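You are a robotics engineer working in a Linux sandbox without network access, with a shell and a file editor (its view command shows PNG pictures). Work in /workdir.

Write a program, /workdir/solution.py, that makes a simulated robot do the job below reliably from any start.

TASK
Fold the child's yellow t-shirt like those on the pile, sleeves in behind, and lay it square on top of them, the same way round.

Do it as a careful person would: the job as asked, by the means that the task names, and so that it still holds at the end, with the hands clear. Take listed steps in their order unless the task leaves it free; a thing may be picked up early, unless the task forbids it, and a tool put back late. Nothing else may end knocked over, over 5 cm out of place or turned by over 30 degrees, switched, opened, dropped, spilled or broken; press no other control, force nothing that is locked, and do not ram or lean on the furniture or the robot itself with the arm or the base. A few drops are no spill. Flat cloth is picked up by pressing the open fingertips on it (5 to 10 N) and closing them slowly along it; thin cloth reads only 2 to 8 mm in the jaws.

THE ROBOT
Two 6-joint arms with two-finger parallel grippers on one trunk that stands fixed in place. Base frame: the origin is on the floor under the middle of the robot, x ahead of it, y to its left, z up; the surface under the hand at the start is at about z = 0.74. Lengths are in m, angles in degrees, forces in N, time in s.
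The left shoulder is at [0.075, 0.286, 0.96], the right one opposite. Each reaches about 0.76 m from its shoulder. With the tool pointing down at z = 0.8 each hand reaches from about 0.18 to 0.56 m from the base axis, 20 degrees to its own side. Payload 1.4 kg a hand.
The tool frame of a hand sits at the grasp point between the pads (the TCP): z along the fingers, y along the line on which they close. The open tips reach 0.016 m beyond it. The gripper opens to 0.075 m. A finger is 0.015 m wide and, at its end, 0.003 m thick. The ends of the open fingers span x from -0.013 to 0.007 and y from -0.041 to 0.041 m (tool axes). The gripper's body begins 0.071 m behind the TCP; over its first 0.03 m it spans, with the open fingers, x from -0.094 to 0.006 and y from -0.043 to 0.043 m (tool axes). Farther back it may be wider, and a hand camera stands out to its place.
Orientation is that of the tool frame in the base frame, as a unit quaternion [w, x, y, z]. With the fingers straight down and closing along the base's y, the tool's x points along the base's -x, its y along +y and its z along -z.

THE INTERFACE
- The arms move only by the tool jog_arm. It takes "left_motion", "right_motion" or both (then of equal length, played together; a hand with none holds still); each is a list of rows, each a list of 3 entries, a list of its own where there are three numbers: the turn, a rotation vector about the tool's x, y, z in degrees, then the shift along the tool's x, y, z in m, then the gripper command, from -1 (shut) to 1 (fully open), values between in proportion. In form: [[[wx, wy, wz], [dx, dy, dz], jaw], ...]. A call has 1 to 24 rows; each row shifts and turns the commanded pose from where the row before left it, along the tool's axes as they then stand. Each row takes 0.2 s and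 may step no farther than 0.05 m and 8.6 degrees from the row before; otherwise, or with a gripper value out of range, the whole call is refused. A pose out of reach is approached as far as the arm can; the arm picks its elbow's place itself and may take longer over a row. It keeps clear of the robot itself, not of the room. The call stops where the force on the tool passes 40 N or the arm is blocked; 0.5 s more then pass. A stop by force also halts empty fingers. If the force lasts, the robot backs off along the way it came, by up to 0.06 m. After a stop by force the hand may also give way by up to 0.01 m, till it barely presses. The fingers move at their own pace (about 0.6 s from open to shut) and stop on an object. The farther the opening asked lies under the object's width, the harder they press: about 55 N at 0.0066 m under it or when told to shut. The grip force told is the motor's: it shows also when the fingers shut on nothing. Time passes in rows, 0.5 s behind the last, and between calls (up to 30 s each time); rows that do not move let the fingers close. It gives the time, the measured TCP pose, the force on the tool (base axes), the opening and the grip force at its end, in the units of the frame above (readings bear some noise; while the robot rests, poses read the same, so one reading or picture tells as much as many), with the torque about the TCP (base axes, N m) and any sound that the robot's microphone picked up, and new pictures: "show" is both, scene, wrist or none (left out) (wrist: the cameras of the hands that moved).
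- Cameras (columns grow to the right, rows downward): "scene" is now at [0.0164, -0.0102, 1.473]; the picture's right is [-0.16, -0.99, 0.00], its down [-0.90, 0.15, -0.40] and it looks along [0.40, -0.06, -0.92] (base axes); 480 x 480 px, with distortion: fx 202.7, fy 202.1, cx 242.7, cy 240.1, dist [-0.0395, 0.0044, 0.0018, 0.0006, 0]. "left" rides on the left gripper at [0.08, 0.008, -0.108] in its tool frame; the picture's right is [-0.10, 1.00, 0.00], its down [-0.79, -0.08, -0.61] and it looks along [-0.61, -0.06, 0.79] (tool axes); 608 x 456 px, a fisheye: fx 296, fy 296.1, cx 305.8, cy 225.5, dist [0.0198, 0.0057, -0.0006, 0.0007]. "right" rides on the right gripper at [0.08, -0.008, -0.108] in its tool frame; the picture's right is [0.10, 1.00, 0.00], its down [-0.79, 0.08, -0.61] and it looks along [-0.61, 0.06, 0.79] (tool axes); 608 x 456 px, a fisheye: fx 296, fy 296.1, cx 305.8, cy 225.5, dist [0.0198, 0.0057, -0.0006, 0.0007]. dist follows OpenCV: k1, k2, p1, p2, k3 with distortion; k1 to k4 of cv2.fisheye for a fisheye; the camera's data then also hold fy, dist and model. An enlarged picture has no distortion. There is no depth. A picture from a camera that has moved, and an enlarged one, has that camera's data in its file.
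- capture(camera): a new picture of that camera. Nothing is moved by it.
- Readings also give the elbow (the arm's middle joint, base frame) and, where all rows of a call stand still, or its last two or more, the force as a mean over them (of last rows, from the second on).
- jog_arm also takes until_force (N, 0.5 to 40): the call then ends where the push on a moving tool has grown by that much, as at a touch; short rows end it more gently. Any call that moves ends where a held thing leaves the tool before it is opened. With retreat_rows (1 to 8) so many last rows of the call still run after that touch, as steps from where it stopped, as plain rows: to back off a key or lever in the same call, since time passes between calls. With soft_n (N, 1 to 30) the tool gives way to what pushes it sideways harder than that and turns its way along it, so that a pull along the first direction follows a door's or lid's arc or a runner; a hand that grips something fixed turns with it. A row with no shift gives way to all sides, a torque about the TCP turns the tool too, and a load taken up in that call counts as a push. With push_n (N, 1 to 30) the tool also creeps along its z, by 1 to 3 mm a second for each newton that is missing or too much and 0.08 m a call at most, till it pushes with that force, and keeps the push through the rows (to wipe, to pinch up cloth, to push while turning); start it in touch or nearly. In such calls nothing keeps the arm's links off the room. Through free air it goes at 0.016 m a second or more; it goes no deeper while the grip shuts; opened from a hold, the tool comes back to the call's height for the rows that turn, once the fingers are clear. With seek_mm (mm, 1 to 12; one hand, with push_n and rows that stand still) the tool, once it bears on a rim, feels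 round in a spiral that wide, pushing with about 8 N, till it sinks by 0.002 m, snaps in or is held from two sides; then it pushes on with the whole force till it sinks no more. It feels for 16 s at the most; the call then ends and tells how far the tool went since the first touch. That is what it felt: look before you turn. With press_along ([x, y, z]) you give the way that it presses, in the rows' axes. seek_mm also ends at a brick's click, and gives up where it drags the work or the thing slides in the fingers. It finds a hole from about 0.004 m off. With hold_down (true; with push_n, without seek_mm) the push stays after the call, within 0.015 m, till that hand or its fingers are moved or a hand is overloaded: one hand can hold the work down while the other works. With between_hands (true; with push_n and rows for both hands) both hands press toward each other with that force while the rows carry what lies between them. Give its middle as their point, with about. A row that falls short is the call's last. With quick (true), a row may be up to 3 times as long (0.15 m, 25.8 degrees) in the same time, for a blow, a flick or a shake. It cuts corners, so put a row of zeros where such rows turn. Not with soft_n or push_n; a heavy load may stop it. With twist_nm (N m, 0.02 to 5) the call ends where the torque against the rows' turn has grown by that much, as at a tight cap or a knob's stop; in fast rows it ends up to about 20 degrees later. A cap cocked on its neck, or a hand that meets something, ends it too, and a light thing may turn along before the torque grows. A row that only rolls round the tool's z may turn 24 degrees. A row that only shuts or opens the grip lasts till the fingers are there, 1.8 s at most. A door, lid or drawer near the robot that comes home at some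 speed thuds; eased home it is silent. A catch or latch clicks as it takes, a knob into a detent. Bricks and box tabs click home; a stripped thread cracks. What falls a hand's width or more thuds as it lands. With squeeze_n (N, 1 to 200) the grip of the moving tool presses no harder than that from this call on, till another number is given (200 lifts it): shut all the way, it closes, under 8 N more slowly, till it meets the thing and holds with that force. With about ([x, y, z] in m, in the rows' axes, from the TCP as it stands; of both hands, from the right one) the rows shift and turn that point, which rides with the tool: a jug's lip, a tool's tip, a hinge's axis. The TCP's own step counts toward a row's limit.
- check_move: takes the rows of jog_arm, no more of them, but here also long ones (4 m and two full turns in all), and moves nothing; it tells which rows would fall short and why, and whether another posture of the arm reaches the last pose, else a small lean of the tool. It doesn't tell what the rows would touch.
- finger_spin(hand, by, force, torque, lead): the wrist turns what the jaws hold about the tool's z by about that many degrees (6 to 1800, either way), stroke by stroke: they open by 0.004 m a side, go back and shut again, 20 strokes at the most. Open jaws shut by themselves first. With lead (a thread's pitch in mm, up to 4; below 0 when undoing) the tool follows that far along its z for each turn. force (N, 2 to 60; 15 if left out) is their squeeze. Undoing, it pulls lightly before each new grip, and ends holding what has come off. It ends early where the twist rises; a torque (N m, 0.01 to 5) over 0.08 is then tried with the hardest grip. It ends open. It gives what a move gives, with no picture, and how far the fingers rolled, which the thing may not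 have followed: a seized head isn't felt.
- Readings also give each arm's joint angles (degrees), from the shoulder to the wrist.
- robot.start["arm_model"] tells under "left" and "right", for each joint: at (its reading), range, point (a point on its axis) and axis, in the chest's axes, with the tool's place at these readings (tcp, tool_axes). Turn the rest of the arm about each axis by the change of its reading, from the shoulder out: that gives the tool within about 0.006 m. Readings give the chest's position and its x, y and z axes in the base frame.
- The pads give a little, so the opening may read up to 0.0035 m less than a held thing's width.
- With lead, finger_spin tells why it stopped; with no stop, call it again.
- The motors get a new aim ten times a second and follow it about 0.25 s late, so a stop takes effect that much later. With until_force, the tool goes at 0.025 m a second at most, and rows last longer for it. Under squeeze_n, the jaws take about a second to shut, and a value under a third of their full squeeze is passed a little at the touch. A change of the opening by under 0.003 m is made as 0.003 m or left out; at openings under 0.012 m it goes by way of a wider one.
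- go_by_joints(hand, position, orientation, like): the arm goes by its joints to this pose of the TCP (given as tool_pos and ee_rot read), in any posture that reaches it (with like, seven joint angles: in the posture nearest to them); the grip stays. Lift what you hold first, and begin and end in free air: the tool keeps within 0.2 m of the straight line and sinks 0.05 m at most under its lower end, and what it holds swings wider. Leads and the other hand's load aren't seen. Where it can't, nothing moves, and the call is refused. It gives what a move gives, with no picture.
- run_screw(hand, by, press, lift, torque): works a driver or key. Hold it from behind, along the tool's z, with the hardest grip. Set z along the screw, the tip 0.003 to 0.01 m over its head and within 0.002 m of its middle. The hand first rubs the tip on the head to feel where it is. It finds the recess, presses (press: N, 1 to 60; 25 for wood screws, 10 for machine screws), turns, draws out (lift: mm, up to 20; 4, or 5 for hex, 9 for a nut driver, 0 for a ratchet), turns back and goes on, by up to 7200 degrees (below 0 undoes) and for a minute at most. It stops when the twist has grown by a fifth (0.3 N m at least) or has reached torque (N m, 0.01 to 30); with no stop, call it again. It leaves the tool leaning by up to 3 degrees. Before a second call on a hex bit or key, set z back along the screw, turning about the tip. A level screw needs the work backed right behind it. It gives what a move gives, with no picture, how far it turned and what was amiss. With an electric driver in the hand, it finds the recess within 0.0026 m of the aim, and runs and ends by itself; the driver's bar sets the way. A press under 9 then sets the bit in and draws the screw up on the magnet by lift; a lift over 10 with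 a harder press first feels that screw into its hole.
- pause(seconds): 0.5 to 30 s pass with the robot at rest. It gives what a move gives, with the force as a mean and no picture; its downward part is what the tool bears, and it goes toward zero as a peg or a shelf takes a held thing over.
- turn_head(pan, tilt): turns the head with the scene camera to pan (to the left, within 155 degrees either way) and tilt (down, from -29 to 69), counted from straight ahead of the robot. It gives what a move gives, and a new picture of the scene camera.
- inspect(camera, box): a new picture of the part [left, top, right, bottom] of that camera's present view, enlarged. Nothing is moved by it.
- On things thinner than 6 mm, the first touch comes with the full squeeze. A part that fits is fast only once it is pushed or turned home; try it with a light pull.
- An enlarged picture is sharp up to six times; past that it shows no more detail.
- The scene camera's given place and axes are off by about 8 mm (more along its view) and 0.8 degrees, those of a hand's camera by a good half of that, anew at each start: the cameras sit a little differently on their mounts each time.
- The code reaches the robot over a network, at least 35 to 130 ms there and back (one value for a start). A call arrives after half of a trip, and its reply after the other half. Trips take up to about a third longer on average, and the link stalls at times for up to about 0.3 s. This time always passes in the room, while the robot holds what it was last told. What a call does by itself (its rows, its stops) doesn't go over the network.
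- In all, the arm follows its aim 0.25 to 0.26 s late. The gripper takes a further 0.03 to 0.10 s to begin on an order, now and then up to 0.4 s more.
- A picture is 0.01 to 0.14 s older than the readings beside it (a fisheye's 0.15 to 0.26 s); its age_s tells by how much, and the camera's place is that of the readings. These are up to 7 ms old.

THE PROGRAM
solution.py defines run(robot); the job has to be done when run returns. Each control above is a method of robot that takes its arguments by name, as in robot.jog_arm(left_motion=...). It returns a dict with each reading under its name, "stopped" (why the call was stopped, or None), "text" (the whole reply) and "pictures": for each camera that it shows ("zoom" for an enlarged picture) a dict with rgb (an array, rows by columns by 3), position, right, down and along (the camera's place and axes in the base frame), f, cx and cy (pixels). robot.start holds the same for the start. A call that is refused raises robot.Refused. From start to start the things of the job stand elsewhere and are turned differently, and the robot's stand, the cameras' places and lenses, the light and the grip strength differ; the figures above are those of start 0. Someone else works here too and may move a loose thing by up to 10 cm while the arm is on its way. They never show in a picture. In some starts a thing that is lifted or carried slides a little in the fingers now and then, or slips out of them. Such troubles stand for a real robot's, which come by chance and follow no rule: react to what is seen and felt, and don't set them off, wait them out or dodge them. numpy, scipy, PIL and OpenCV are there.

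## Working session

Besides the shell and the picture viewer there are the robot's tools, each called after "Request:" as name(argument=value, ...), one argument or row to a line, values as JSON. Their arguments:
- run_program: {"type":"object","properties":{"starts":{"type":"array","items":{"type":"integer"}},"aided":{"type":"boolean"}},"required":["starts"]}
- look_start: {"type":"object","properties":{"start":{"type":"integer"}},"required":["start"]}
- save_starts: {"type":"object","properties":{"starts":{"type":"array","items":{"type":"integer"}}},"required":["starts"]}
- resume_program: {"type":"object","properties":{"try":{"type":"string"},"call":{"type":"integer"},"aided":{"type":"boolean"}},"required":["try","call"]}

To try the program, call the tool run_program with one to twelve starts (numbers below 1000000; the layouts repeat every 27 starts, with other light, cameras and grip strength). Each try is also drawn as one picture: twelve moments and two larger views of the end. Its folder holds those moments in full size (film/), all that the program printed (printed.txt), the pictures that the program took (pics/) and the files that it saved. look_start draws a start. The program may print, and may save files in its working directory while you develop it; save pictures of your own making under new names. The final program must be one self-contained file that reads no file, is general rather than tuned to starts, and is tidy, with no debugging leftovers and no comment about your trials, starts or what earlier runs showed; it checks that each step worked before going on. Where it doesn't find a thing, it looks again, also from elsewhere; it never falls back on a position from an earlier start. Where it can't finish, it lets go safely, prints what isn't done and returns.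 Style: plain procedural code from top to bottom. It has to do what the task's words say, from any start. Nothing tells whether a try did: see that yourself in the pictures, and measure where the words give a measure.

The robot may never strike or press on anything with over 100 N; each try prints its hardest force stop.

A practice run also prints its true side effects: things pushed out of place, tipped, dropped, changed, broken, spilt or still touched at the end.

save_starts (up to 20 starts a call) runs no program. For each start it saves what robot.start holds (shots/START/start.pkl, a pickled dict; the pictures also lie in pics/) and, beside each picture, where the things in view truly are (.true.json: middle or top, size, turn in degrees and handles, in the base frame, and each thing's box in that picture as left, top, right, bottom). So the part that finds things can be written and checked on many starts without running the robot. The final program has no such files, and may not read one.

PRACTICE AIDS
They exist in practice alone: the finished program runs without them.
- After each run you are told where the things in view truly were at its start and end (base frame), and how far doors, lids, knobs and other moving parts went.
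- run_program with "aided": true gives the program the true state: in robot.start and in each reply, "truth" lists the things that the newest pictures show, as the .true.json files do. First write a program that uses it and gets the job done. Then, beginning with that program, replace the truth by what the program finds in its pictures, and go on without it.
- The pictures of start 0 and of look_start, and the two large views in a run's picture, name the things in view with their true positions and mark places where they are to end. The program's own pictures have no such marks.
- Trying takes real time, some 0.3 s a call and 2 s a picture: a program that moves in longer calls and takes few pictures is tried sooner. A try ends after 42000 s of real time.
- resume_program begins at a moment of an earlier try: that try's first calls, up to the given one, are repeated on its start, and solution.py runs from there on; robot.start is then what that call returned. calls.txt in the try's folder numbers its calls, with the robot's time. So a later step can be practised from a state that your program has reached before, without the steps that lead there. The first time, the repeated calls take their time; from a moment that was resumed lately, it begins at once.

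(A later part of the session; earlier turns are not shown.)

```bash
cd /workdir; sed -n 1,330p dev/main.py
```

```text
"""Fold the yellow t-shirt like those on the pile and lay it on top of them.

1. The shirt is lifted along one side-fold line and laid down crosswise with a
   reversal, which puts both sleeves behind and leaves a strip, face up.
2. The pile stands beyond the left arm's reach, so it is slid in line with the
   strip, its collar end just below the strip's hem.
3. The strip is taken at its middle and drawn low over its own hem onto the
   pile, which halves it with the collar on top.
4. The pile is slid back to where it stood.

Things are found with the scene camera. The hands lie off their readings, so
each hand's own camera is matched against that view before the hand goes down.

Headings are in degrees from the base's x; a garment's heading runs from its hem
to its collar. A place on the table is an array (x, y, heading).
"""
import cv2
import numpy as np
from scipy.ndimage import gaussian_filter, map_coordinates
from scipy.optimize import least_squares
from scipy.spatial.transform import Rotation

HANDS = ("left", "right")
SIDE = {"left": 1, "right": -1}
UP = np.array([0.0, 0.0, 1.0])
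TIP = np.array([-0.003, 0.0, 0.016])  # middle of the fingertips, tool frame
EYE = np.array([0.08, 0.0, -0.108])   # the hand's camera, tool frame
BODY = np.array([[x, y, -0.071] for x in (-0.094, 0.006) for y in (-0.043, 0.043)])
TABLE = 0.742                         # height of cloth lying flat
PILE_TOP = 0.782
STAND = 0.2                           # a low hand keeps ahead of this x, clear of the robot's stand
GYRATION = 0.089                      # radius at which the table's friction holds the pile

# Openings of the jaws.
FULL = 0.075
PINCH = 0.05          # from which cloth is pinched up
BOTH_LAYERS = 0.0027  # the least with front and back between them
EMPTY = 0.0008

# The folds.
FOLD_LINE = 0.082  # distance of the side folds from the shirt's middle
LANE = 85.0        # heading of the strip
TILT = 25          # lean of the fingers that hold its middle; the hands lean opposite ways
STAGGER = 0.012    # they pinch this far behind their tips

# Half of the shirt's pattern: distance from the hem, distance from the middle.
PATTERN = np.array([[0, .1665], [.257, .1665], [.249, .203], [.343, .259], [.408, .150],
                    [.438, .068], [.452, .054], [.440, .035], [.436, 0]])

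# Grid on which pictures are laid out as seen from above.
CELL = 0.002
BLUR = 0.002  # by which yellow spreads over red in the scene camera
CORNER = np.array([0.05, -0.86])
GRID = np.stack(np.mgrid[:480, :860], -1) * CELL + CORNER

# Places of the pile (x, y, heading) over which its pushes are planned.
PLACES = np.stack(np.mgrid[0.27:0.63:0.006, -0.70:0.0:0.015, -55:135:5], -1)
PLACE_STEP = PLACES[1, 1, 1] - PLACES[0, 0, 0]
SPOTS = GRID[:350:5, :500:5]  # where the fingers may touch it
HOPELESS = 30.0  # a cost, counted in pushes

# Leans of a hand that pushes the pile, as (with spread fingers, with shut ones, extra cost). With the
# yellow shirt on the pile only the tips may touch it, at its lowest shirt.
BARE_LEANS = [(4, 4, 0), (-15, -15, 0.15), (14, 18, 0.5)]
LOADED_LEANS = [(10, 16, 0), (4, 10, 0.7)]

now = {}  # the latest readings, the opening last asked of each hand, and what is learnt on the way


class Unfinished(Exception):
    """A step of the job could not be done."""


# ---------------------------------------------------------------- geometry

def axes(heading):
    """Unit vectors along a heading and to the left of it."""
    c, s = np.cos(np.radians(heading)), np.sin(np.radians(heading))
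    return np.array([c, s]), np.array([-s, c])


def bearing(vector):
    return np.degrees(np.arctan2(vector[1], vector[0]))


def wrap(angle, period=360):
    return (angle + period / 2) % period - period / 2


def at(xy, z):
    return np.array([xy[0], xy[1], z])


def tipped(tilt, toward):
    """Rotation that leans downward fingers by tilt toward a heading."""
    return Rotation.from_rotvec(-np.radians(tilt) * at(axes(toward)[1], 0)).as_matrix()


def swung(yaw):
    return Rotation.from_euler("z", yaw, degrees=True).as_matrix()


def aim(yaw, tilt=0, toward=None):
    """Fingers down, closing across yaw, then leaned (toward yaw unless told)."""
    return tipped(tilt, yaw if toward is None else toward) @ swung(yaw) @ np.diag([-1.0, 1.0, -1.0])


def shoulder(hand):
    return np.array([0.06, 0.3 * SIDE[hand], 0.96])


def in_reach(hand, position, turn, most_roll=114):
    """Whether the arm gets to each position with room left in every joint, clear of table and stand."""
    eye, fingers = position + turn @ EYE, turn[:, 2]
    clear = eye[..., 2] > np.where(eye[..., 0] < STAND, 0.876, TABLE + 0.032)
    clear &= position[..., 2] + (BODY @ turn[2]).min() > TABLE + 0.016
    upper, fore, cuff = 0.264, 0.252, 0.074
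    x, y, z = np.moveaxis(position + turn @ [-0.044, 0, -0.166] - shoulder(hand), -1, 0)
    r = np.hypot(x, y)
    out, across = np.stack([x / r, y / r, 0 * r], -1), np.stack([-y / r, x / r, 0 * r], -1)
    pitch = np.arctan2(out @ fingers, -fingers[2])
    r, z = r - 0.02 - cuff * np.sin(pitch), z + cuff * np.cos(pitch)
    span = np.clip(np.hypot(r, z), 0.15, 0.503)
    lift = np.arctan2(r, z) - np.arccos((upper**2 + span**2 - fore**2) / (2 * upper * span))
    elbow = np.pi + 0.24 - np.arccos((upper**2 + fore**2 - span**2) / (2 * upper * fore))
    unrolled = -np.cos(pitch)[..., None] * out - np.sin(pitch)[..., None] * UP
    roll = np.arctan2(unrolled @ turn[:, 1], unrolled @ turn[:, 0])
    joints = np.stack([lift, elbow, np.pi - pitch - lift - elbow, np.arcsin(across @ fingers), roll], -1)
    return clear & (span == np.hypot(r, z)) & np.all(np.abs(np.degrees(joints)) < [112, 171, 84, 84, most_roll], -1)


def reaching(hand, position, turn, opening, toward=None, within=30, most=75):
    """The pose, its fingers leaned as little as the arm needs to get there, and as nearly toward
    a heading as a lean within a limit allows. Where no lean helps, the arm will go as far as it can."""
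    outward = bearing(position - shoulder(hand))
    aside = 0 if toward is None else wrap(toward - outward)
    for share, limit in ((1, within), (0.7, within), (0.4, within), (0, most))[3 * (toward is None):]:
        for tilt in sorted(range(-20, limit), key=abs):
            leaned = tipped(tilt, outward + share * aside) @ turn
            if in_reach(hand, position, leaned):
                return position, leaned, opening
    return position, turn, opening


def pinching(hand, xy, yaw, tilt):
    """How the hand reaches a spot with both fingertips level, as (xy, yaw, tilt), its fingers as
    nearly as asked; None if it can't. Leaned farther, the camera would touch the table."""
    options = [(swing, lean) for swing in range(-30, 71, 5) for lean in range(-15, 44, 2)]
    for swing, lean in sorted(options, key=lambda option: 0.7 * abs(option[0]) + abs(option[1] - tilt)):
        turn = aim(yaw + swing, lean)
        if in_reach(hand, at(xy, TABLE) - turn @ TIP, turn):
            return xy, yaw + swing, lean
    return None


def within_reach(wanted, shifts, retreat):
    """Grips for the hands, {hand: (xy, yaw, tilt)}, all moved by the retreat as often as needed."""
    for steps in range(7):
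        grips = {hand: pinching(hand, xy - shifts[hand] + steps * retreat, yaw, tilt)
                 for hand, (xy, yaw, tilt) in wanted.items()}
        if all(grips.values()):
            return grips
    raise Unfinished("the cloth lies out of reach")


def tips_at(hand, point, turn, opening, **limits):
    """Like reaching, with the middle of the fingertips at the point."""
    turn = reaching(hand, point - turn @ TIP, turn, opening, **limits)[1]
    return point - turn @ TIP, turn, opening


# ---------------------------------------------------------------- moving

def pose(hand):
    w, x, y, z = now[hand + "_ee_rot"]
    return np.array(now[hand + "_tool_pos"]), Rotation.from_quat([x, y, z, w]).as_matrix()


def jog(robot, rows, **options):
    """Play rows for one or both hands. False if they were stopped or fell short."""
    count = len(next(iter(rows.values())))
    for first in range(0, count, 24):
        part = {hand + "_motion": rows[hand][first:first + 24] for hand in rows}
        now.update(robot.jog_arm(**part, **options))
        for hand in rows:
            now[hand + "_asked"] = (part[hand + "_motion"][-1][2] + 1) * FULL / 2
        if now["stopped"] or "out of reach" in now["text"]:
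            return False
    return True


def row(opening, turn=(0, 0, 0), shift=(0, 0, 0)):
    return [[float(a) for a in turn], [float(a) for a in shift], float(2 * opening / FULL - 1)]


def fingertips(hand):
    position, turn = pose(hand)
    return position + turn @ TIP


def rows_through(keys, step):
    """Rows that go straight from key to key, each {hand: (position, turn, opening)}."""
    last = {hand: pose(hand) for hand in keys[0]}
    rows = {hand: [] for hand in keys[0]}
    for key in keys:
        turns = {hand: Rotation.from_matrix(last[hand][1].T @ key[hand][1]) for hand in rows}
        count = 1 + int(max(max(np.linalg.norm(key[hand][0] - last[hand][0]) / step,
                                np.degrees(turns[hand].magnitude()) / 8) for hand in rows))
        for hand in rows:
            position, turn = last[hand]
            bit = turns[hand].as_rotvec() / count
            for _ in range(count):
                rows[hand].append(row(key[hand][2], np.degrees(bit), turn.T @ (key[hand][0] - position) / count))
                turn = turn @ Rotation.from_rotvec(bit).as_matrix()
            last[hand] = key[hand][:2]
    return rows


def try_move(robot, *keys, step=0.045, **options):
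    """Go through the keys, and on to the next one where a row falls short. True if it arrived."""
    for _ in range(4):
        ran = jog(robot, rows_through(keys, step), **options)
        if now["stopped"]:
            return False
        gaps = [max(np.linalg.norm(pose(hand)[0] - key[hand][0]) for hand in key) for key in keys]
        if gaps[-1] < (0.04 if ran else 0.02):
            return True
        keys = keys[-1:] if ran else keys[min(int(np.argmin(gaps)) + 1, len(keys) - 1):]
    return False


def move(robot, *keys, **options):
    if not try_move(robot, *keys, **options):
        raise Unfinished(f"a move ended short ({now['stopped'] or 'no way there'})")


def set_jaws(robot, hands, opening):
    jog(robot, {hand: [row(opening)] * 2 for hand in hands})


def reach_over(robot, above):
    """From where the hands are parked, by way of a high pose with the wrists unrolled."""
    halfway = {}
    for hand, (position, _, opening) in above.items():
        outward = (position - shoulder(hand))[:2]
        xy = position[:2] - 0.4 * outward + [0.1, 0]
        halfway[hand] = reaching(hand, at(xy, 0.95), aim(bearing(outward)), opening)
    move(robot, halfway, above, step=0.049)
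    now.update(robot.pause(seconds=0.5))


def stand_aside(robot):
    """Raise both hands and park them out of the scene camera's view of the table."""
    raised, parked = {}, {}
    for hand in HANDS:
        side, opening = SIDE[hand], now[hand + "_asked"]
        parked[hand] = np.array([0.15, 0.60 * side, 1.0]), aim(70 * side), opening
        position = pose(hand)[0]
        if np.linalg.norm(position - parked[hand][0]) > 0.15:
            xy = np.clip(position[:2] + [0, 0.1 * side], [0.3, -0.58], [0.45, 0.58])
            raised[hand] = reaching(hand, at(xy, 0.95), aim(bearing(xy - shoulder(hand)[:2])), opening)
        else:
            raised[hand] = parked[hand]
    if not try_move(robot, raised, parked, step=0.049):
        for hand, (position, turn, _) in parked.items():
            orientation = np.roll(Rotation.from_matrix(turn).as_quat(), 1)
            now.update(robot.go_by_joints(hand=hand, position=position.tolist(), orientation=orientation.tolist()))


# ---------------------------------------------------------------- seeing

def lens(camera):
    matrix = [[camera["f"], 0, camera["cx"]], [0, camera.get("fy", camera["f"]), camera["cy"]], [0, 0, 1]]
    basis = np.array([camera["right"], camera["down"], camera["along"]])
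    return np.array(matrix, float), np.array(camera.get("dist", np.zeros(5)), float), basis


def pixels_of(camera, points):
    """Where points lie in a scene picture, its slight distortion aside."""
    matrix, _, basis = lens(camera)
    seen = (points - camera["position"]) @ basis.T @ matrix.T
    return seen[..., :2] / np.maximum(seen[..., 2:], 1e-6)


def rays_of(camera, pixels):
    matrix, dist, basis = lens(camera)
    undistort = cv2.fisheye.undistortPoints if camera.get("model") == "fisheye" else cv2.undistortPoints
    flat = undistort(pixels.astype(float).reshape(-1, 1, 2), matrix, dist).reshape(-1, 2)
    rays = np.c_[flat, np.ones(len(flat))] @ basis
    return rays / np.linalg.norm(rays, axis=1, keepdims=True)


def meet(origin, rays, z):
    """Where rays meet the level z."""
    return origin[:2] + rays[:, :2] * ((z - origin[2]) / np.minimum(rays[:, 2:], -1e-3))


def colours(camera):
    """Masks of the picture, by hues taken against that of the red table top."""
    level = np.log(cv2.GaussianBlur(camera["rgb"], (0, 0), 0.8) + 4.0)
    green, blue = level[..., 1] - level[..., 0], level[..., 2] - level[..., 1]
    lit = level.max(-1) > np.log(35)
    table = lit & (green > -1.0) & (green < -0.48) & (blue > -0.36)
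    if table.sum() > 2000:
        green, blue = green - np.median(green[table]), blue - np.median(blue[table])
    else:
        green, blue = green + 0.66, blue + 0.2
    yellow = lit & (green > 0.27) & (green < 0.75)
    yellow &= cv2.dilate((yellow & (blue < 0.6 * green - 0.62)).astype(np.uint8), np.ones((3, 3))) > 0  # not wood
    teal = lit & (green > 0.9) & (blue > -0.05)
    either = cv2.morphologyEx((yellow | teal).astype(np.uint8), cv2.MORPH_CLOSE, np.ones((7, 7))) > 0
    return {"yellow": yellow, "teal": teal, "either": either, "red": lit & (green < 0.2) & (blue > -0.25)}


def from_above(camera, mask, z):
    """The mask laid on the grid, as if all it shows were at the level z."""
    pixels = pixels_of(camera, np.dstack([GRID, np.full(GRID.shape[:2], z)])).astype(np.float32)
    return cv2.remap(mask.astype(np.float32), pixels, None, cv2.INTER_LINEAR) > 0.5


def largest(mask, hull=False):
    """The largest patch of a mask, without thin strays and with its holes filled."""
    solid = cv2.morphologyEx(mask.astype(np.uint8), cv2.MORPH_OPEN, np.ones((3, 3)))
    outlines = cv2.findContours(solid, cv2.RETR_EXTERNAL, cv2.CHAIN_APPROX_NONE)[0]
    patch = np.zeros_like(solid)
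    if outlines:
        outline = max(outlines, key=cv2.contourArea)
        cv2.drawContours(patch, [cv2.convexHull(outline) if hull else outline], 0, 1, -1)
    return patch > 0
```

```bash
cd /workdir; sed -n 330,700p dev/main.py
```

```text
def distances(mask):
    """Distance of each grid cell from the mask's edge, below zero inside."""
    inside, outside = (cv2.distanceTransform(m.astype(np.uint8), cv2.DIST_L2, 0) for m in (mask, ~mask))
    return np.where(mask, 0.5 - inside, outside - 0.5) * CELL


def distance_at(field, xy):
    return map_coordinates(field, np.moveaxis((xy - CORNER) / CELL, -1, 0), order=1, mode="nearest")


def edge_rays(camera, colour):
    """Rays through the edges of a colour. On the shirt, which fingers may hide, only those next to red."""
    masks = colours(camera)
    cloth = cv2.morphologyEx(masks[colour].astype(np.uint8), cv2.MORPH_OPEN, np.ones((5, 5)))
    _, labels, patches, _ = cv2.connectedComponentsWithStats(cloth)
    areas = np.r_[0, patches[1:, cv2.CC_STAT_AREA]]
    cloth = (areas > 0.2 * areas.max())[labels].astype(np.uint8)
    rim = cloth > cv2.erode(cloth, np.ones((3, 3)))
    if colour == "yellow":
        rim &= cv2.dilate(masks["red"].astype(np.uint8), np.ones((15, 15))) > 0
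    pixels = np.argwhere(rim)[:, ::-1]
    if len(pixels) < 100:
        return np.zeros((0, 3))
    rays = rays_of(camera, pixels[::1 + len(pixels) // 700])
    return rays[rays[:, 2] < -0.25]


def pattern_mask(hem, heading):
    outline = hem + np.vstack([PATTERN, PATTERN[-2::-1] * [1, -1]]) @ np.array(axes(heading))
    cells = np.round((outline - CORNER)[:, ::-1] / CELL * 16).astype(np.int32)
    return cv2.fillPoly(np.zeros(GRID.shape[:2], np.uint8), [cells], 1, shift=4) > 0


def find_shirt(camera):
    """The open shirt, by fitting its pattern to the outline in the picture."""
    masks = colours(camera)
    patch = largest(from_above(camera, masks["yellow"], TABLE))
    if patch.sum() * CELL**2 < 0.1:
        return None
    points = meet(np.array(camera["position"]), edge_rays(camera, "yellow"), TABLE)
    points = points[np.abs(distance_at(distances(patch), points)) < 0.008]
    anchor = np.array([0.3, 0.0])
    field = distances(pattern_mask(anchor, 0))

    def misfit(place):
        return distance_at(field, anchor + (points - place[:2]) @ np.array(axes(place[2])).T)

    fits = [least_squares(misfit, [*(GRID[patch].mean(0) - PATTERN[:, 0].max() / 2 * axes(heading)[0]), heading],
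                          loss="soft_l1", f_scale=0.003, x_scale=[0.01, 0.01, 2]) for heading in range(-60, 61, 30)]
    best = min(fits, key=lambda fit: fit.cost)
    if np.percentile(np.abs(best.fun), 80) > 0.012:
        return None
    hem, heading = best.x[:2], best.x[2]
    motif = patch & from_above(camera, masks["red"], TABLE)
    return {"hem": hem, "heading": heading,
            "colour": "yellow", "edges": distances(pattern_mask(hem, heading) & ~motif), "levels": [TABLE]}


def find_strip(camera):
    """The shirt with its sides folded in: its middle line, ends and width."""
    masks, top = colours(camera), TABLE + 0.006
    cloth = largest(from_above(camera, masks["yellow"], top)).astype(np.uint8)
    patch = largest(cv2.morphologyEx(cloth, cv2.MORPH_CLOSE, np.ones((1, 41))))  # the motif may reach an edge
    points = GRID[patch]
    if len(points) * CELL**2 < 0.05:
        return None
    middle = points.mean(0)
    heading = LANE + wrap(bearing(np.linalg.svd(points - middle, full_matrices=False)[2][0]) - LANE, 180)
    along, across = np.array(axes(heading)) @ (points - middle).T
    stations = np.linspace(along.min() + 0.03, along.max() - 0.06, 9)
    sides = np.array([np.percentile(across[np.abs(along - s) < 0.01], [1, 99]) for s in stations])
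    slope, offset = np.polyfit(stations, sides.mean(1), 1)
    middle, heading = middle + offset * axes(heading)[1], heading + np.degrees(slope)
    along = (points - middle) @ axes(heading)[0]
    hem, length = middle + np.percentile(along, 1) * axes(heading)[0], np.ptp(np.percentile(along, [1, 99.9]))
    if length > 0.5:
        return None
    motif = largest(patch & from_above(camera, masks["red"], top))
    return {"hem": hem, "heading": heading, "length": length, "widths": np.ptp(sides, axis=1), "points": points,
            "colour": "yellow", "edges": distances(patch) + BLUR / 2, "levels": [TABLE, top],
            "motif": distances(motif) - BLUR}


def footprint(camera, colour, top):
    """Place and size of a folded shirt. The red motif lies at its folded end."""
    masks = colours(camera)
    labels, table = cv2.connectedComponents(masks[colour].astype(np.uint8))[1], largest(masks["red"], hull=True)
    mask = labels == 1 + np.bincount(labels[table], minlength=2)[1:].argmax()

    def cloth_at(z):  # without the table's wooden rim, which is narrow
        seen = from_above(camera, mask, z)
        broad = cv2.morphologyEx(seen.astype(np.uint8), cv2.MORPH_OPEN, np.ones((21, 21))) > 0
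        return seen & (broad | from_above(camera, table, z))

    cloth = cloth_at(top)
    patch = largest(cloth, hull=True) & largest(cloth_at(top - 0.014), hull=True)
    points = GRID[patch]
    if len(points) * CELL**2 < 0.03:
        return None
    dx, dy = np.gradient(cv2.GaussianBlur(patch.astype(float), (0, 0), 3))
    square = np.angle(np.sum((dx + 1j * dy)**4), deg=True) / 4
    to_collar = bearing(GRID[patch & cloth].mean(0) - points.mean(0))
    heading = wrap(to_collar + wrap(square - to_collar, 90))
    frame = np.array(axes(heading))
    low, high = np.percentile(points @ frame.T, [0.5, 99.5], axis=0)
    length, width = high - low + 0.021  # the rounded edges lie outside the flat top
    if length > 0.3 or width > 0.27:
        return None
    return {"place": np.r_[(low + high) / 2 @ frame, heading], "length": length, "width": width,
            "colour": colour, "edges": distances(cloth_at(top - 0.008)), "levels": [top - 0.008]}


def find_pile(camera):
    return footprint(camera, "teal", PILE_TOP)


def find_loaded_pile(camera):
    return footprint(camera, "either", PILE_TOP + 0.008)


def find_packet(camera):
    """The points that the yellow shirt covers on top of the pile."""
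    points = GRID[largest(from_above(camera, colours(camera)["yellow"], PILE_TOP + 0.013), hull=True)]
    return {"points": points} if len(points) * CELL**2 > 0.025 else None


def find_table(camera):
    """Distances from the edge of the table top."""
    return distances(from_above(camera, largest(colours(camera)["red"], hull=True), TABLE))


def look(robot, middle=(0.45, -0.1), radius=0.72):
    """An enlarged scene picture of a stretch of the table."""
    corners = [at(np.add(middle, (dx, dy)), TABLE) for dx in (-0.3, 0.3) for dy in (-radius, radius)]
    pixels = pixels_of(now["scene"], np.array(corners))
    half = min(np.ptp(pixels, axis=0).max() / 2, 239)
    centre = np.clip((pixels.min(0) + pixels.max(0)) / 2, half, 479 - half)
    box = [int(a) for a in (*(centre - half), *(centre + half))]
    return robot.inspect(camera="scene", box=box)["pictures"]["zoom"]


def turn_head(robot, pan, tilt):
    now.update(robot.turn_head(pan=pan, tilt=tilt))
    now["scene"] = now["pictures"]["scene"]


def search(robot, finder, name, *near):
    """Look where the thing should be, then over the whole table from three sides."""
    found = finder(look(robot, *near))
    if found is None:
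        for pan, tilt in ((-25, 52), (25, 52), (0, 60)):
            turn_head(robot, pan, tilt)
            found = finder(look(robot)) or found
    if found is None:
        raise Unfinished(f"the {name} can't be made out")
    return found


def hand_error(robot, hand, garment):
    """How far the hand truly lies from its reading (shift, turn), judged by the garment's
    edges in its own camera. None if they aren't where the scene camera saw them."""
    camera = robot.capture(camera=hand)["pictures"][hand]
    tool, origin, rays = pose(hand)[0], np.array(camera["position"]), edge_rays(camera, garment["colour"])

    def misfit(error, rays):
        turn = Rotation.from_rotvec(error[3:6])
        eye, turned = tool + error[:3] + turn.apply(origin - tool), turn.apply(rays)
        gaps = np.min([distance_at(garment["edges"], meet(eye, turned, z)) for z in garment["levels"]], 0)
        if "motif" in garment:  # it lies on top of the folds, at a height that is found with the rest
            level, head = garment["levels"][-1], np.array(now["scene"]["position"])
            xy = meet(eye, turned, level + 0.004 + error[6])
            inner = distance_at(garment["motif"], xy + (xy - head[:2]) * (0.004 + error[6]) / (head[2] - level))
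            gaps = np.where(np.abs(inner) < np.abs(gaps), inner, gaps)
        return gaps * np.abs(rays[:, 2])**1.5 * 1000

    def fit(error):
        usual = np.array([0.012, 0.012, 0.006, 0.05, 0.05, 0.05, 0.006])
        for gate, scale in ((30, 4), (10, 1.5), (4, 1)):
            near = rays[np.abs(misfit(error, rays)) < gate]
            if len(near) < 80:
                return 0, error
            error = least_squares(lambda e: np.r_[misfit(e, near), np.tile(e / usual, len(near) // 12)], error,
                                  loss="soft_l1", f_scale=scale, x_scale=usual).x
        plausible = np.all(np.abs(error) < 5.5 * usual)
        return plausible * np.mean(np.abs(misfit(error, rays)) < 2.5), error

    if len(rays) < 80:
        return None
    matched, error = max((fit(np.r_[0, y, np.zeros(5)]) for y in (0, -0.035, 0.035)), key=lambda result: result[0])
    return (error[:2], Rotation.from_rotvec(error[3:6]).as_matrix()) if matched > 0.5 else None


def error_over_pile(robot, hand, pile):
    """Like hand_error, and kept for later."""
    error = hand_error(robot, hand, pile)
    if error:
        now[hand + "_errors"].append((error[0], bearing(error[1][:, 0])))
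    return error


def usual_error(hand):
    """The mean of the hand's errors over the pile, in place and heading."""
    shifts, yaws = zip(*now[hand + "_errors"] or [(np.zeros(2), 0)])
    return np.mean(shifts, 0), swung(np.mean(yaws))


# ---------------------------------------------------------------- cloth

def pinch(robot, grips, rolls, inward):
    """Press the open fingertips on the cloth and close them, till both its layers are held. rolls are the
    sideways leans that bring each hand's fingertips truly level. At an edge, each new try goes farther inward.
    Gives where the fingertips came down."""
    opening, spots = PINCH, {}
    for attempt in range(4):
        high, low = {}, {}
        for hand, (xy, yaw, tilt) in grips.items():
            level = tipped(np.clip(rolls[hand], -7, 7), yaw + 90) @ aim(yaw, tilt)
            xy = xy - attempt * inward * axes(yaw)[1]
            high[hand], low[hand] = ((at(xy, TABLE + above) - level @ TIP, level, opening) for above in (0.035, 0.012))
        move(robot, high)
        move(robot, high, low, step=0.03)
        before = {hand: pose(hand) for hand in grips}
        spots.update({hand: fingertips(hand)[:2] for hand in grips})
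        down = -np.mean([turn[2] for _, turn in before.values()], axis=0)
        rows = [row(w) for w in [opening] * 5 + list(np.linspace(opening, 0, 4))]
        if not jog(robot, dict.fromkeys(grips, rows), push_n=8 + min(attempt, 2), press_along=down.tolist()):
            set_jaws(robot, grips, 0)
        least = BOTH_LAYERS if attempt < 3 else EMPTY
        grips = {hand: grips[hand] for hand in grips if not least <= now[hand + "_grip_width"] < 0.015}
        if not grips:
            return spots
        set_jaws(robot, grips, opening)
        if not inward:
            opening = min(opening + 0.008, FULL)
            for hand in grips:  # a hand is drawn toward the finger that bears harder: raise that one
                rolls[hand] += np.clip((pose(hand)[0] - before[hand][0]) @ before[hand][1][:, 1] * 400, -4, 4)
    raise Unfinished("the fingers get no hold of the cloth")


def take(robot, garment, wanted, retreat, likely=None, inward=0.0, back=0.0):
    """Take hold as wanted, {hand: (xy, yaw, tilt)}, or moved by the retreat where that is out of reach.
    Each hand first looks at the garment from above its spot, or by back behind it, to learn its shift
    from its reading; the likely shift stands in where the look tells nothing. Gives
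    {hand: (true xy, yaw, shift, tilt)}, or None if the garment isn't where it was seen and no shift is likely."""
    grips = within_reach(wanted, dict.fromkeys(wanted, 0), retreat)
    reach_over(robot, {hand: tips_at(hand, at(xy - back * axes(yaw)[0], TABLE + 0.08), aim(yaw, tilt), PINCH)
                       for hand, (xy, yaw, tilt) in grips.items()})
    shifts, skews = {}, {}
    for hand in wanted:
        shifts[hand], skews[hand] = hand_error(robot, hand, garment) or (likely, np.eye(3))
        if shifts[hand] is None:
            return None
    grips = within_reach(wanted, shifts, retreat)
    rolls = {hand: -np.degrees(np.arcsin(skews[hand][2, :2] @ axes(yaw)[1])) for hand, (_, yaw, _) in grips.items()}
    spots = pinch(robot, grips, rolls, inward)
    return {hand: (spots[hand] + shifts[hand], yaw, shifts[hand], tilt) for hand, (_, yaw, tilt) in grips.items()}


def carry_cloth(robot, *keys, step):
    """Move the cloth with both hands. Gives how much nearer together they should keep, if it pulls hard."""
    move(robot, *keys, step=step)
    if min(now[hand + "_grip_width"] for hand in HANDS) < EMPTY:
        raise Unfinished("the shirt slipped out of the fingers")
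    between = pose("left")[0] - pose("right")[0]
    span, asked = np.linalg.norm(between), np.linalg.norm(keys[-1]["left"][0] - keys[-1]["right"][0])
    pull = np.subtract(now["right_force"], now["left_force"]) @ between / span / 2
    return max(asked - span, 0) + 0.004 * (pull - 1.5) if pull > 2 else 0


def wipe_right(robot, shirt, length):
    """Slide the open shirt to the right, the fingertips pressed on its right side."""
    along, across = axes(shirt["heading"])
    wanted = {"right": (shirt["hem"] + 0.17 * along - 0.125 * across, shirt["heading"], 0)}
    xy, yaw, tilt = within_reach(wanted, {"right": 0}, -0.01 * along)["right"]
    turn, opening = aim(yaw, tilt), 0.02
    high, low = ({"right": (at(xy, TABLE + above) - turn @ TIP, turn, opening)} for above in (0.08, 0.012))
    reach_over(robot, high)
    move(robot, low, step=0.03)
    turn, stroke = pose("right")[1], at(length * axes(shirt["heading"] - 85)[0], 0)
    rows = [row(opening)] * 5 + [row(opening, shift=turn.T @ stroke / 8)] * 8
    jog(robot, {"right": rows}, push_n=6, press_along=(-turn[2]).tolist())
    move(robot, {"right": (pose("right")[0] + 0.06 * UP, turn, opening)})
    stand_aside(robot)


def too_far_left(xy, heading):
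    """By how much, with some to spare, for the right hand to pinch there square to a heading."""
    turns = [aim(heading, tilt) for tilt in range(-15, 44, 2)]
    for beyond in np.arange(0, 0.08, 0.01):
        if any(in_reach("right", at(xy + [0, 0.045 - beyond], TABLE) - turn @ TIP, turn) for turn in turns):
            break
    return beyond


def take_hem(robot):
    """Take the open shirt with the right hand where its left fold line meets the hem. Gives the shirt and the hold."""
    wipes = 0
    for _ in range(6):
        shirt = search(robot, find_shirt, "open yellow shirt")
        along, across = axes(shirt["heading"])
        spot = shirt["hem"] + 0.03 * along + (FOLD_LINE - 0.004) * across
        beyond = too_far_left(spot, shirt["heading"])
        if beyond > 0.025 + 0.02 * wipes:  # pinched askew, the hem wouldn't fold straight
            wipe_right(robot, shirt, beyond + 0.005)
            wipes += 1
            continue
        held = take(robot, shirt, {"right": (spot, shirt["heading"], 0)}, 0.005 * along)
        if held:
            return shirt, held
        stand_aside(robot)
    raise Unfinished("the shirt isn't where it was seen")


def take_fold_line(robot):
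    """Take the open shirt at both ends of its left fold line. Gives the shirt and the holds."""
    shirt, held = take_hem(robot)
    heading, (along, across) = shirt["heading"], axes(shirt["heading"])
    hem_spot, yaw, shift, tilt = held["right"]
    spot, turn = shirt["hem"] + 0.39 * along + (FOLD_LINE + 0.004) * across, aim(heading, 41)
    # A shirt that lies too far for the left hand is drawn nearer, in line with its middle so that it doesn't turn.
    draws = np.outer(np.arange(0, 0.075, 0.01), axes(heading + 156)[0])
    draw = next((d for d in draws if in_reach("left", at(spot + d, TABLE) - turn @ TIP, turn)), draws[-1])
    shirt["edges"] = np.roll(shirt["edges"], np.round(draw / CELL).astype(int), (0, 1))
    position = pose("right")[0] + at(draw, 0.04)
    keys = [reaching("right", position - 0.015 * UP, pose("right")[1], 0)] if draw.any() else []
    # The right wrist leans out of the left arm's way.
    keys.append(reaching("right", position + at(0.015 * (along - across), 0), aim(yaw, 30, 90), 0))
    move(robot, *[{"right": key} for key in keys], step=0.03)
    held = take(robot, shirt, {"left": (spot + draw, heading, 33)}, -0.01 * along, likely=shift)
    return shirt, held | {"right": (hem_spot + draw, yaw, shift, tilt)}


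def fold_sleeves(robot):
    """Lift the shirt by its left fold line and lay it crosswise as a strip, sleeves behind."""
    shirt, held = take_fold_line(robot)
    swing = {hand: held[hand][1] - shirt["heading"] for hand in HANDS}
    astray = (held["left"][2] - held["right"][2])[1]  # how much farther apart the hands are crosswise than they read
    span = np.linalg.norm(held["left"][0] - held["right"][0]) - 0.002 - 0.35 * astray
    lane_left = axes(LANE)[1]
    leftward = np.clip(astray / 2, -0.005, 0.02)  # evens out the arms' reach
    end = np.array([max(0.40, shirt["hem"][0] + 0.075), 0.023 + leftward]) + FOLD_LINE * lane_left

    def hold(xy, heading, height, tilt=20, extra=0.0, opening=0.0):
        """The right hand at xy, the left one along the heading, and by extra higher and farther out."""
        along, across = axes(heading)
        return {"right": reaching("right", at(xy, TABLE + height), aim(heading + swing["right"]), opening),
                "left": reaching("left", at(xy + span * along - extra * across, TABLE + height + extra),
                                 aim(heading + swing["left"], tilt), opening)}

    def over_lane(out, height, extra=0.0, opening=0.0):
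        """Here the right hand leans across the fold line only; leaned along it, it would buckle the hem."""
        xy, turn = end - out * lane_left, aim(LANE + swing["right"], held["right"][3] - 3)
        right = tips_at("right", at(xy, TABLE + height - TIP[2]), turn, opening, toward=LANE - 90, within=43)
        return hold(xy, LANE, height, extra=extra, opening=opening) | {"right": right}

    first, top = -0.03, 0.36                  # how far out and how high the hanging shirt starts
    out, turning, extra = 0.188, 0.148, 0.014  # and where the hands turn back
    heading = shirt["heading"] + 17
    start = held["left"][0] - (span + 0.03) * axes(heading)[0]
    span -= carry_cloth(robot, hold(start, heading, 0.10, 33), hold([0.25, start[1] / 2 - 0.04], 25, 0.2, 33), step=0.035)
    span -= carry_cloth(robot, hold([0.26, -0.08], 35, 0.31, 33), hold([0.27, -0.09], 50, 0.35, 30),
                        hold([0.29, -0.04], 70, top, 25), over_lane(first, top), step=0.035)
    for _ in range(2):  # any pull is eased here, or it would bend the strokes that follow
        span -= carry_cloth(robot, over_lane(first, top), step=0.035)
    span = np.linalg.norm(pose("left")[0] - pose("right")[0]) - 0.002
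    # Going out lays down the lower sleeve; coming back covers it and turns the other one under.
    keys = [over_lane(first + (out - first) * s, top + (turning - top) * s, extra * s) for s in (1 / 3, 2 / 3, 1)]
    span -= carry_cloth(robot, *keys, step=0.033)
    for shares in ((0.25, 0.5), (0.75, 1)):
```

```bash
cd /workdir; sed -n 700,1082p dev/main.py
```

```text
    for shares in ((0.25, 0.5), (0.75, 1)):
        keys = [over_lane(out + (0.02 - out) * s, turning + (0.035 - turning) * s, extra * (1 - s)) for s in shares]
        if shares[-1] == 1:
            keys.append(over_lane(0, 0.028))
        span -= carry_cloth(robot, *keys, step=0.03)
    set_jaws(robot, HANDS, 0.03)
    move(robot, over_lane(-0.02, 0.045, opening=0.03), over_lane(-0.025, 0.12, opening=0.03))
    stand_aside(robot)


def look_at_strip(robot):
    return search(robot, find_strip, "shirt with its sleeves folded in", (0.4, 0.2), 0.36)


def shifts_over_pile(robot, pile):
    """How far each hand truly lies from its reading when it is over the pile's folded end."""
    heading, (along, across) = pile["place"][2], axes(pile["place"][2])
    views = {"right": (-0.10 * along + 0.07 * across, aim(heading, TILT)),
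             "left": (-0.04 * along - 0.06 * across, aim(heading - 205))}
    shifts = {}
    for hand, (xy, turn) in views.items():
        reach_over(robot, {hand: tips_at(hand, at(pile["place"][:2] + xy, PILE_TOP + 0.10), turn, PINCH)})
        shifts[hand] = (error_over_pile(robot, hand, pile) or usual_error(hand))[0]
        stand_aside(robot)
    return shifts


def take_middle(robot):
    """Take the strip by both edges halfway along it. Gives the strip and the holds."""
    likely = None
    for _ in range(3):
        strip = look_at_strip(robot)
        heading, (along, across) = strip["heading"], axes(strip["heading"])
        middle = strip["hem"] + (strip["length"] / 2 + 0.03) * along
        band = strip["points"][np.abs((strip["points"] - middle) @ along) < 0.012] - middle
        low, high = np.percentile(band @ across, [1, 99])
        wanted = {"left": (middle - STAGGER * along + (low + 0.008) * across, heading - 180, TILT),
                  "right": (middle + STAGGER * along + (high - 0.008) * across, heading, TILT)}
        held = take(robot, strip, wanted, -0.005 * along, likely=likely, inward=0.009, back=0.03)
        if held:
            return strip, held
        likely = np.zeros(2)
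        stand_aside(robot)
    raise Unfinished("the strip isn't where it was seen")


def trailing(robot, pile, level):
    """How far to the left of the pile's middle line the shoulders of the drawn shirt trail."""
    camera = look(robot, pile["place"][:2] + 0.1 * axes(pile["place"][2])[0], 0.3)
    points = GRID[largest(from_above(camera, colours(camera)["yellow"], level))] - pile["place"][:2]
    if len(points) * CELL**2 < 0.01:
        return 0
    along, across = np.array(axes(pile["place"][2])) @ points.T
    far, near = np.percentile(across[np.abs(along - np.percentile(along, 99.5) + 0.048) < 0.022], [1, 99])
    return near - max(near - far, 0.172) / 2  # the left arm may hide the far edge


def fold_onto_pile(robot, pile):
    """Draw the strip's middle over its hem onto the pile, low enough for the side folds to stay shut."""
    end_shift = shifts_over_pile(robot, pile)
    strip, held = take_middle(robot)
    tips = {hand: fingertips(hand)[:2] + held[hand][2] for hand in HANDS}
    half = abs((tips["right"] - tips["left"]) @ axes(strip["heading"])[1]) / 2 + 0.003
    leeway = lead = 0
    start = (held["left"][0] + held["right"][0]) / 2
    end = pile["place"][:2] + [0.045 - pile["length"] / 2, 0.006] @ np.array(axes(pile["place"][2]))
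    way = np.linalg.norm(end - start)

    def hold(gone, height, apart=0.0, opening=0.0):
        def blend(first, last):
            return first + (last - first) * gone / way

        # Drawn with the hands nearer together, the side folds don't flare out behind them.
        spread = half + apart - 0.028 * np.interp(gone, [0, 0.05, way - 0.105, way - 0.045], [0, 1, 1, 0])
        lean = {"right": np.clip(700 * (0.08 - spread), 8, 26) + leeway,  # keeps the wrists apart
                "left": -np.clip(700 * (0.056 - spread), 0, 15)}
        key, heading = {}, blend(strip["heading"], pile["place"][2])
        for hand in HANDS:
            aside = [blend(STAGGER, -0.003) + lead / 2, spread] @ np.array(axes(heading))
            xy = blend(start, end) - SIDE[hand] * aside - blend(held[hand][2], end_shift[hand])
            droop = 0.09 * max(np.linalg.norm(xy - shoulder(hand)[:2]) - 0.39, 0)
            yaw = held[hand][1] + heading - strip["heading"]
            turn = tipped(lean[hand], heading - 90) @ aim(yaw, TILT)
            position, turn, _ = tips_at(hand, at(xy, TABLE + height + droop), turn, opening, toward=yaw)
            position[2] = max(position[2], PILE_TOP + 0.07 - (turn @ EYE)[2])  # the camera clears the pile
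            key[hand] = position, turn, opening
        return key

    high, low = 0.10, PILE_TOP - TABLE + 0.028
    stages = ([(0.05, 0.055), (0.09, 0.07), (0.17, 0.09), (0.25, high)], [(way - 0.17, high), (way - 0.105, high)],
              [(way - 0.075, high - 0.005), (way - 0.045, high - 0.012)], [(way - 0.022, low + 0.01), (way, low)])
    for number, stage in enumerate(stages):
        # The hand that leads draws the shoulders over to its side.
        if number == 2:
            lead = np.clip(0.7 * (trailing(robot, pile, PILE_TOP + 0.003) - 0.012), -0.02, 0.02)
        elif number == 3:
            lead = np.clip(lead + 0.8 * (trailing(robot, pile, PILE_TOP + 0.013) - 0.003), -0.028, 0.028)
        try:
            half -= carry_cloth(robot, *[hold(*point) for point in stage], step=0.025) / 2
        except Unfinished:  # the wrists may have met: lean farther and go on
            leeway += 10
            position, turn = pose("right")
            move(robot, {"right": (position, tipped(10, LANE - 90) @ turn, 0)})
            carry_cloth(robot, hold(*stage[-1]), step=0.025)
    # The fingers stroke their pleats outward as they open.
    set_jaws(robot, HANDS, 0.013)
    move(robot, hold(way, low - 0.004, 0.014, 0.016), hold(way, low, 0.022, 0.025),
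         hold(way, low + 0.08, 0.026, 0.025), step=0.02)
    stand_aside(robot)


def packet_offset(robot, pile):
    """How far the worst edge of the folded shirt lies from that of the pile under it."""
    packet = search(robot, find_packet, "folded shirt", pile["place"][:2], 0.3)
    points = (packet["points"] - pile["place"][:2]) @ np.array(axes(pile["place"][2])).T
    edges = np.percentile(points, [0.2, 99.8], axis=0)
    return np.abs(edges - np.outer([-0.5, 0.5], [pile["length"], pile["width"]])).max()


# ---------------------------------------------------------------- the pile

def curvature(face):
    """Of the pile's outline, per metre. A face is given as the heading of a push on it, from the pile's own."""
    return np.select([face == 0, face == 180], [4, 7], 1)


def slid(place, face, offset, length, veer=0.75):
    """Where a push leaves the pile. It slides square to the face pushed, veering with
    its curve, and turns with the push's offset to the left of its middle."""
    x, y, heading = place
    turn = np.degrees(-offset * length / GYRATION**2)
    course = heading + face + turn / 2 - np.degrees(veer * offset * curvature(face))
    dx, dy = length * np.sinc(turn / 360) * axes(course)[0]
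    return x + dx, y + dy, heading + turn


def contact(size, place, face, offset):
    """The point on the pile's face at which it is pushed."""
    along, across = axes(place[2] + face)
    dx, dy = offset * across - np.where(face % 180, size["width"], size["length"]) / 2 * along
    return place[0] + dx, place[1] + dy


def pushers(undercuts):
    """Ways of holding a hand to push along the base's x, as (cost, hand, turn, opening), best first.
    With an undercut only the tips touch the pile, at its lowest shirt. Spread fingers keep its heading."""
    ways = []
    for hand in HANDS:
        for upright, leaned, extra in undercuts:
            ways.append((1 + extra, hand, aim(180, -upright), FULL))
            for lean in (20, -20, 38, -38):
                ways.append((1 + extra + abs(lean) / 150, hand, tipped(lean, 90) @ aim(180, -leaned), 0))
    return sorted(ways, key=lambda way: way[0] - 3 * way[3])


def chart_pushers(ways, free):
    """For each of SPOTS and each heading in steps of 10 degrees, a bit for each way
    of holding a hand that can push from there."""
    chart = np.zeros((*SPOTS.shape[:2], 36), np.int64)
    for i in range(36):
        along = axes(10 * i)[0]
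        room = free(SPOTS - 0.04 * along, 0.015, 0.015)
        tips = np.c_[SPOTS[room] - 0.015 * along, np.full(room.sum(), TABLE + 0.006)]
        for bit, (_, hand, turn, _) in enumerate(ways):
            turn = swung(10 * i) @ turn
            position = tips - turn @ TIP
            clear = position[:, 0] + (BODY @ turn[0]).min() - 0.025 * max(along[0], 0) > STAND
            chart[room, i] |= (clear & in_reach(hand, position, turn, 104)).astype(np.int64) << bit
    return chart


def pushes_from(place, size, ways, chart, count):
    """A range of pushes from a place, or from arrays of places. Gives the pushes (way, face, offset,
    length), their costs, and their outcomes (how sure, and the cell of PLACES where they end)."""
    face, share, length = np.meshgrid([0, 90, 180, 270], np.linspace(-1, 1, count),
                                      np.r_[0, np.linspace(0.11, 0.46, 2 * count)**2], indexing="ij")
    offset = share * (np.where(face % 180, size["length"], size["width"]) / 2 - 0.042)
    after = slid(place, face, offset, length)
    i, j = (np.clip(np.round((a - low) / (5 * CELL)).astype(int), 0, most - 1)
            for a, low, most in zip(contact(size, after, face, offset * 0.85), CORNER, chart.shape))
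    bits = np.bitwise_and.accumulate(chart[i, j, np.round((after[2] + face) / 10).astype(int) % 36], -1)
    way = np.frexp(bits & -bits * (length > 0))[1] - 1  # the best of those that serve all along the push; -1 for none
    cost, spread = np.array([(way[0], way[3]) for way in ways] + [(HOPELESS, 0)], np.float32).T
    doubt = length / np.where(spread[way] > 0, np.where(face % 180, 0.14, 0.08), 0.045)
    cells = [np.clip((a - low) / step, 0, most - 1)
             for a, low, step, most in zip(after, PLACES[0, 0, 0], PLACE_STEP, PLACES.shape)]
    return (way, face, offset, length), cost[way] + 2 * length + doubt**2 / 6, [np.minimum(doubt, 2), *cells]


def plan_pushes(size, ways, chart, room, misfit, noise):
    """The cost still to be expected after a push aimed at each of PLACES, for three grades of doubt."""
    moves = []
    for x, y, heading in np.moveaxis(PLACES, (2, 3), (0, 1)):
        places = x[:, :1, None, None, None], y[:1, :, None, None, None], heading[0, 0]
        _, cost, cells = pushes_from(places, size, ways, chart, 7)
        index = np.ravel_multi_index([np.round(c).astype(int) for c in cells], (3, *room.shape))
        moves.append((cost.astype(np.float16), index.astype(np.int32)))
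    value, scatter = np.minimum(misfit(PLACES), HOPELESS), [0.004, 0.004, 2.3] / PLACE_STEP * noise
    for _ in range(11):
        value = np.where(room, value, HOPELESS).astype(np.float32)
        expected = np.array([gaussian_filter(value, scatter * doubt, mode="constant", cval=HOPELESS)
                             for doubt in (1, 1.5, 2.8)])
        value = np.minimum(value, np.dstack([(cost + expected.take(index)).min((2, 3, 4)) for cost, index in moves]))
    return expected


def push_pile(robot, size, pile, way, face, offset, length, error):
    """Make one push, given the hand's error or None to have it measured. Tells whether the push was
    "made" or "hindered", or that the pile stayed "unseen": it isn't where the scene camera saw it."""
    hand, turn, opening = way
    shift, skew = error or (np.zeros(2), np.eye(3))
    aside, bulge = offset * (0.75 if opening else 1), curvature(face)

    def key(gone, height, ahead=0.0):
        place = slid(pile["place"], face, offset, max(gone, 0), veer=0)
        ahead += min(gone, 0) - (0.009 if opening else 0.003) + bulge * aside**2 / 2 + 0.005 * (face == 180)
        xy = np.array(contact(size, place, face, aside)) + ahead * axes(place[2] + face)[0] - shift
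        facing = skew.T @ swung(place[2] + face - np.degrees(bulge * aside)) @ turn
        position, facing, _ = tips_at(hand, at(xy, height), facing, opening, most=20)
        position[0] = max(position[0], STAND - 0.008 - (BODY @ facing[0]).min())
        return {hand: (position, facing, opening)}

    try:
        reach_over(robot, key(-0.04, TABLE + 0.11) if error else key(0, TABLE + 0.125, 0.03))
    except Unfinished:
        return "hindered"
    error = error or error_over_pile(robot, hand, pile)
    if not error:
        return "unseen"
    shift, skew = error
    for behind in (0.04, 0.065):
        # The tips feel for the table, twice, since the joints' friction can feign a touch.
        # If they land on the pile, they try farther back.
        made = try_move(robot, key(-behind, TABLE + 0.09), key(-behind, TABLE + 0.02), step=0.03)
        for force in (6, 5)[:2 * made]:
            jog(robot, rows_through([key(-behind, TABLE - 0.02)], 0.004), until_force=force)
        made = made and fingertips(hand)[2] < TABLE + 0.018
        if made or not try_move(robot, key(-behind, TABLE + 0.09)):
            break
    # They ride just above it, below the second shirt, and higher if they catch. Each stage
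    # starts from the measured pose, which takes up the arm's lag.
    height = min(fingertips(hand)[2], TABLE + 0.007) + 0.007
    stops = [-behind, *np.linspace(-0.015, length - 0.008, 2 + int(length / 0.06)), length]
    for begin, end in zip(stops, stops[1:]):
        keys = [key(gone, height) for gone in np.linspace(begin, end, 3 + int((end - begin) / 0.018))[1:]]
        made = made and (jog(robot, rows_through(keys, 0.03), until_force=12) or bool(now["stopped"]))
        if now["stopped"] or (begin < -0.02 and now[hand + "_force"][2] > 4):
            height += 0.003
    position, turn = pose(hand)
    back = -0.025 * axes(slid(pile["place"], face, offset, length)[2] + face)[0]
    back[0] = max(back[0], 0.29 - position[0])
    try_move(robot, *[{hand: reaching(hand, position + at(back, up), turn, opening, most=20)} for up in (0.012, 0.11)])
    return "made" if made else "hindered"


def look_at_pile(robot, expected):
    """Where the pile lies, allowing for how askew the yellow shirt lies on it."""
    pile = search(robot, find_loaded_pile if now["loaded"] else find_pile, "pile", expected[:2], 0.3)
    pile["place"][2] -= now["askew"][2]
    pile["place"][:2] -= now["askew"][:2] @ np.array(axes(pile["place"][2]))
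    return pile


def slide_pile(robot, home, pile, misfit, strip=None):
    """Push the pile, looking after each push, till another isn't worth its cost. Gives where it then lies."""
    table = find_table(look(robot))

    def free(xy, from_edge, from_strip):
        return (distance_at(table, xy) < -from_edge) & (not strip or distance_at(strip["edges"], xy) > from_strip)

    ways, noise = (pushers(LOADED_LEANS), 1.6) if now["loaded"] else (pushers(BARE_LEANS), 1)
    chart = chart_pushers(ways, free)
    room = np.dstack([free(PLACES[:, :, 0, :2], 0.05, 0.15)] * PLACES.shape[2])
    expected = plan_pushes(home, ways, chart, room, misfit, noise)
    result, slack, twists = None, 0.0, {}  # what pushes lack in length and overdo in turn is learnt as they go
    for _ in range(20):
        pushes, cost, outcomes = pushes_from(pile["place"], home, ways, chart, 15)
        cost = cost + map_coordinates(expected, outcomes, order=1)
        if misfit(pile["place"]) < min(cost.min(), 8) or cost.min() >= HOPELESS:
            break
        way, face, offset, length = (a.flat[cost.argmin()] for a in pushes)
        _, hand, turn, opening = ways[way]
        kind = face, offset > 0, opening
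        # The yellow shirt's soft outline is no gauge for the hand's error.
        error = usual_error(hand) if now["loaded"] or result == "unseen" else None
        turn = swung(-twists.get(kind, 0)) @ turn
        result = push_pile(robot, home, pile, (hand, turn, opening), face, offset, length + slack, error)
        stand_aside(robot)
        aimed = np.array(slid(pile["place"], face, offset, length * (result != "unseen")))
        pile = look_at_pile(robot, aimed)
        lacking = (aimed - pile["place"])[:2] @ axes(aimed[2] + face)[0]
        home["touched"] = home["touched"] or result != "unseen"
        if not home["touched"]:  # where someone else has put it is where it belongs
            home.update(pile)
        elif result == "made" and abs(lacking) < 0.025:
            slack = np.clip(slack + 0.4 * lacking, -0.008, 0.015)
            if opening:
                twists[kind] = np.clip(twists.get(kind, 0) + 0.6 * (pile["place"][2] - aimed[2]), -12, 12)
        elif result != "unseen" and lacking > length / 2:
            # That hand can't push from here: plan anew without it.
            near = np.linalg.norm(SPOTS - contact(home, pile["place"], face, offset), axis=-1) < 0.04
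            alike = np.abs(wrap(10 * np.arange(36) - pile["place"][2] - face)) < 25
            chart[near[..., None] & alike] &= sum(1 << bit for bit, other in enumerate(ways) if other[1] != hand)
            expected = plan_pushes(home, ways, chart, room, misfit, noise)
    if misfit(pile["place"]) > 20:
        raise Unfinished("the pile doesn't come to its place")
    return pile


def bring_pile(robot, home, strip):
    """Bring the pile into the strip's line, its collar end a little below the hem."""
    along, across = axes(strip["heading"])
    goal = np.r_[strip["hem"] - (0.065 + home["length"] / 2) * along, strip["heading"]]

    def misfit(places):
        off = places - goal
        aside = off[..., :2] @ across + np.radians(off[..., 2]) * home["length"] / 2
        return 2 * np.linalg.norm([off[..., :2] @ along / 0.025, aside / 0.011, off[..., 2] / 8], axis=0)**4

    return slide_pile(robot, home, home, misfit, strip)


def return_pile(robot, home, pile):
    """Slide the pile, the yellow shirt on it, back to where it stood, the same way round.
    Gives by how much its outline has grown on the way."""
    def misfit(places):
        return 2 * np.linalg.norm((places - home["place"]) / [0.027, 0.027, 19], axis=-1)**4

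    now["loaded"] = True
    before = look_at_pile(robot, pile["place"])
    off = before["place"] - pile["place"]
    most = np.array([0.015, 0.015, 12])
    now["askew"] = np.clip([*(np.array(axes(pile["place"][2])) @ off[:2]), off[2]], -most, most)
    before = look_at_pile(robot, pile["place"])
    after = slide_pile(robot, home, before, misfit)
    return max(after["length"] - before["length"], after["width"] - before["width"])


# ---------------------------------------------------------------- the job

def let_go(robot):
    """Lower whatever the hands hold, open them and take them away."""
    holding = [hand for hand in HANDS if now[hand + "_asked"] == 0 and now[hand + "_grip_width"] > EMPTY]
    if holding:
        drop = max(min(fingertips(hand)[2] for hand in holding) - PILE_TOP - 0.03, 0)
        try_move(robot, {hand: (pose(hand)[0] - drop * UP, pose(hand)[1], 0) for hand in holding}, until_force=12)
        set_jaws(robot, holding, 0.03)
    try_move(robot, {hand: (pose(hand)[0] + 0.06 * UP, pose(hand)[1], now[hand + "_asked"]) for hand in HANDS})
    stand_aside(robot)


def run(robot):
    now.update(robot.start, left_asked=FULL, right_asked=FULL, left_errors=[], right_errors=[])
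    now.update(loaded=False, askew=np.zeros(3))
    left_to_do = "the shirt isn't folded and isn't on the pile"
    try:
        turn_head(robot, 0, 60)
        stand_aside(robot)
        fold_sleeves(robot)
        strip = look_at_strip(robot)
        if not (0.12 < strip["widths"].min() and strip["widths"].max() < 0.23 and 0.38 < strip["length"] < 0.48):
            raise Unfinished("the sides didn't fold in evenly")

        left_to_do = "the shirt isn't halved and on the pile, and the pile may be out of its place"
        home = search(robot, find_pile, "pile", (0.42, -0.45), 0.36) | {"touched": False}
        pile = bring_pile(robot, home, strip)
        fold_onto_pile(robot, pile)
        offset = packet_offset(robot, pile)
        if offset > 0.08:
            raise Unfinished("the shirt didn't come to lie on the pile")

        left_to_do = "the pile isn't back in its place"
        offset = max(offset, return_pile(robot, home, pile))
        if offset > 0.025:
            print(f"Not done: the shirt is on the pile, but an edge is {100 * offset:.1f} cm off.")
        else:
            print("Done: the shirt is folded and lies square on the pile.")
    except (Unfinished, robot.Refused) as trouble:
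        print(f"Not done: {left_to_do} ({trouble}).")
        try:
            let_go(robot)
        except robot.Refused as refusal:
            print(f"The hands could not be taken away ({refusal}).")
```

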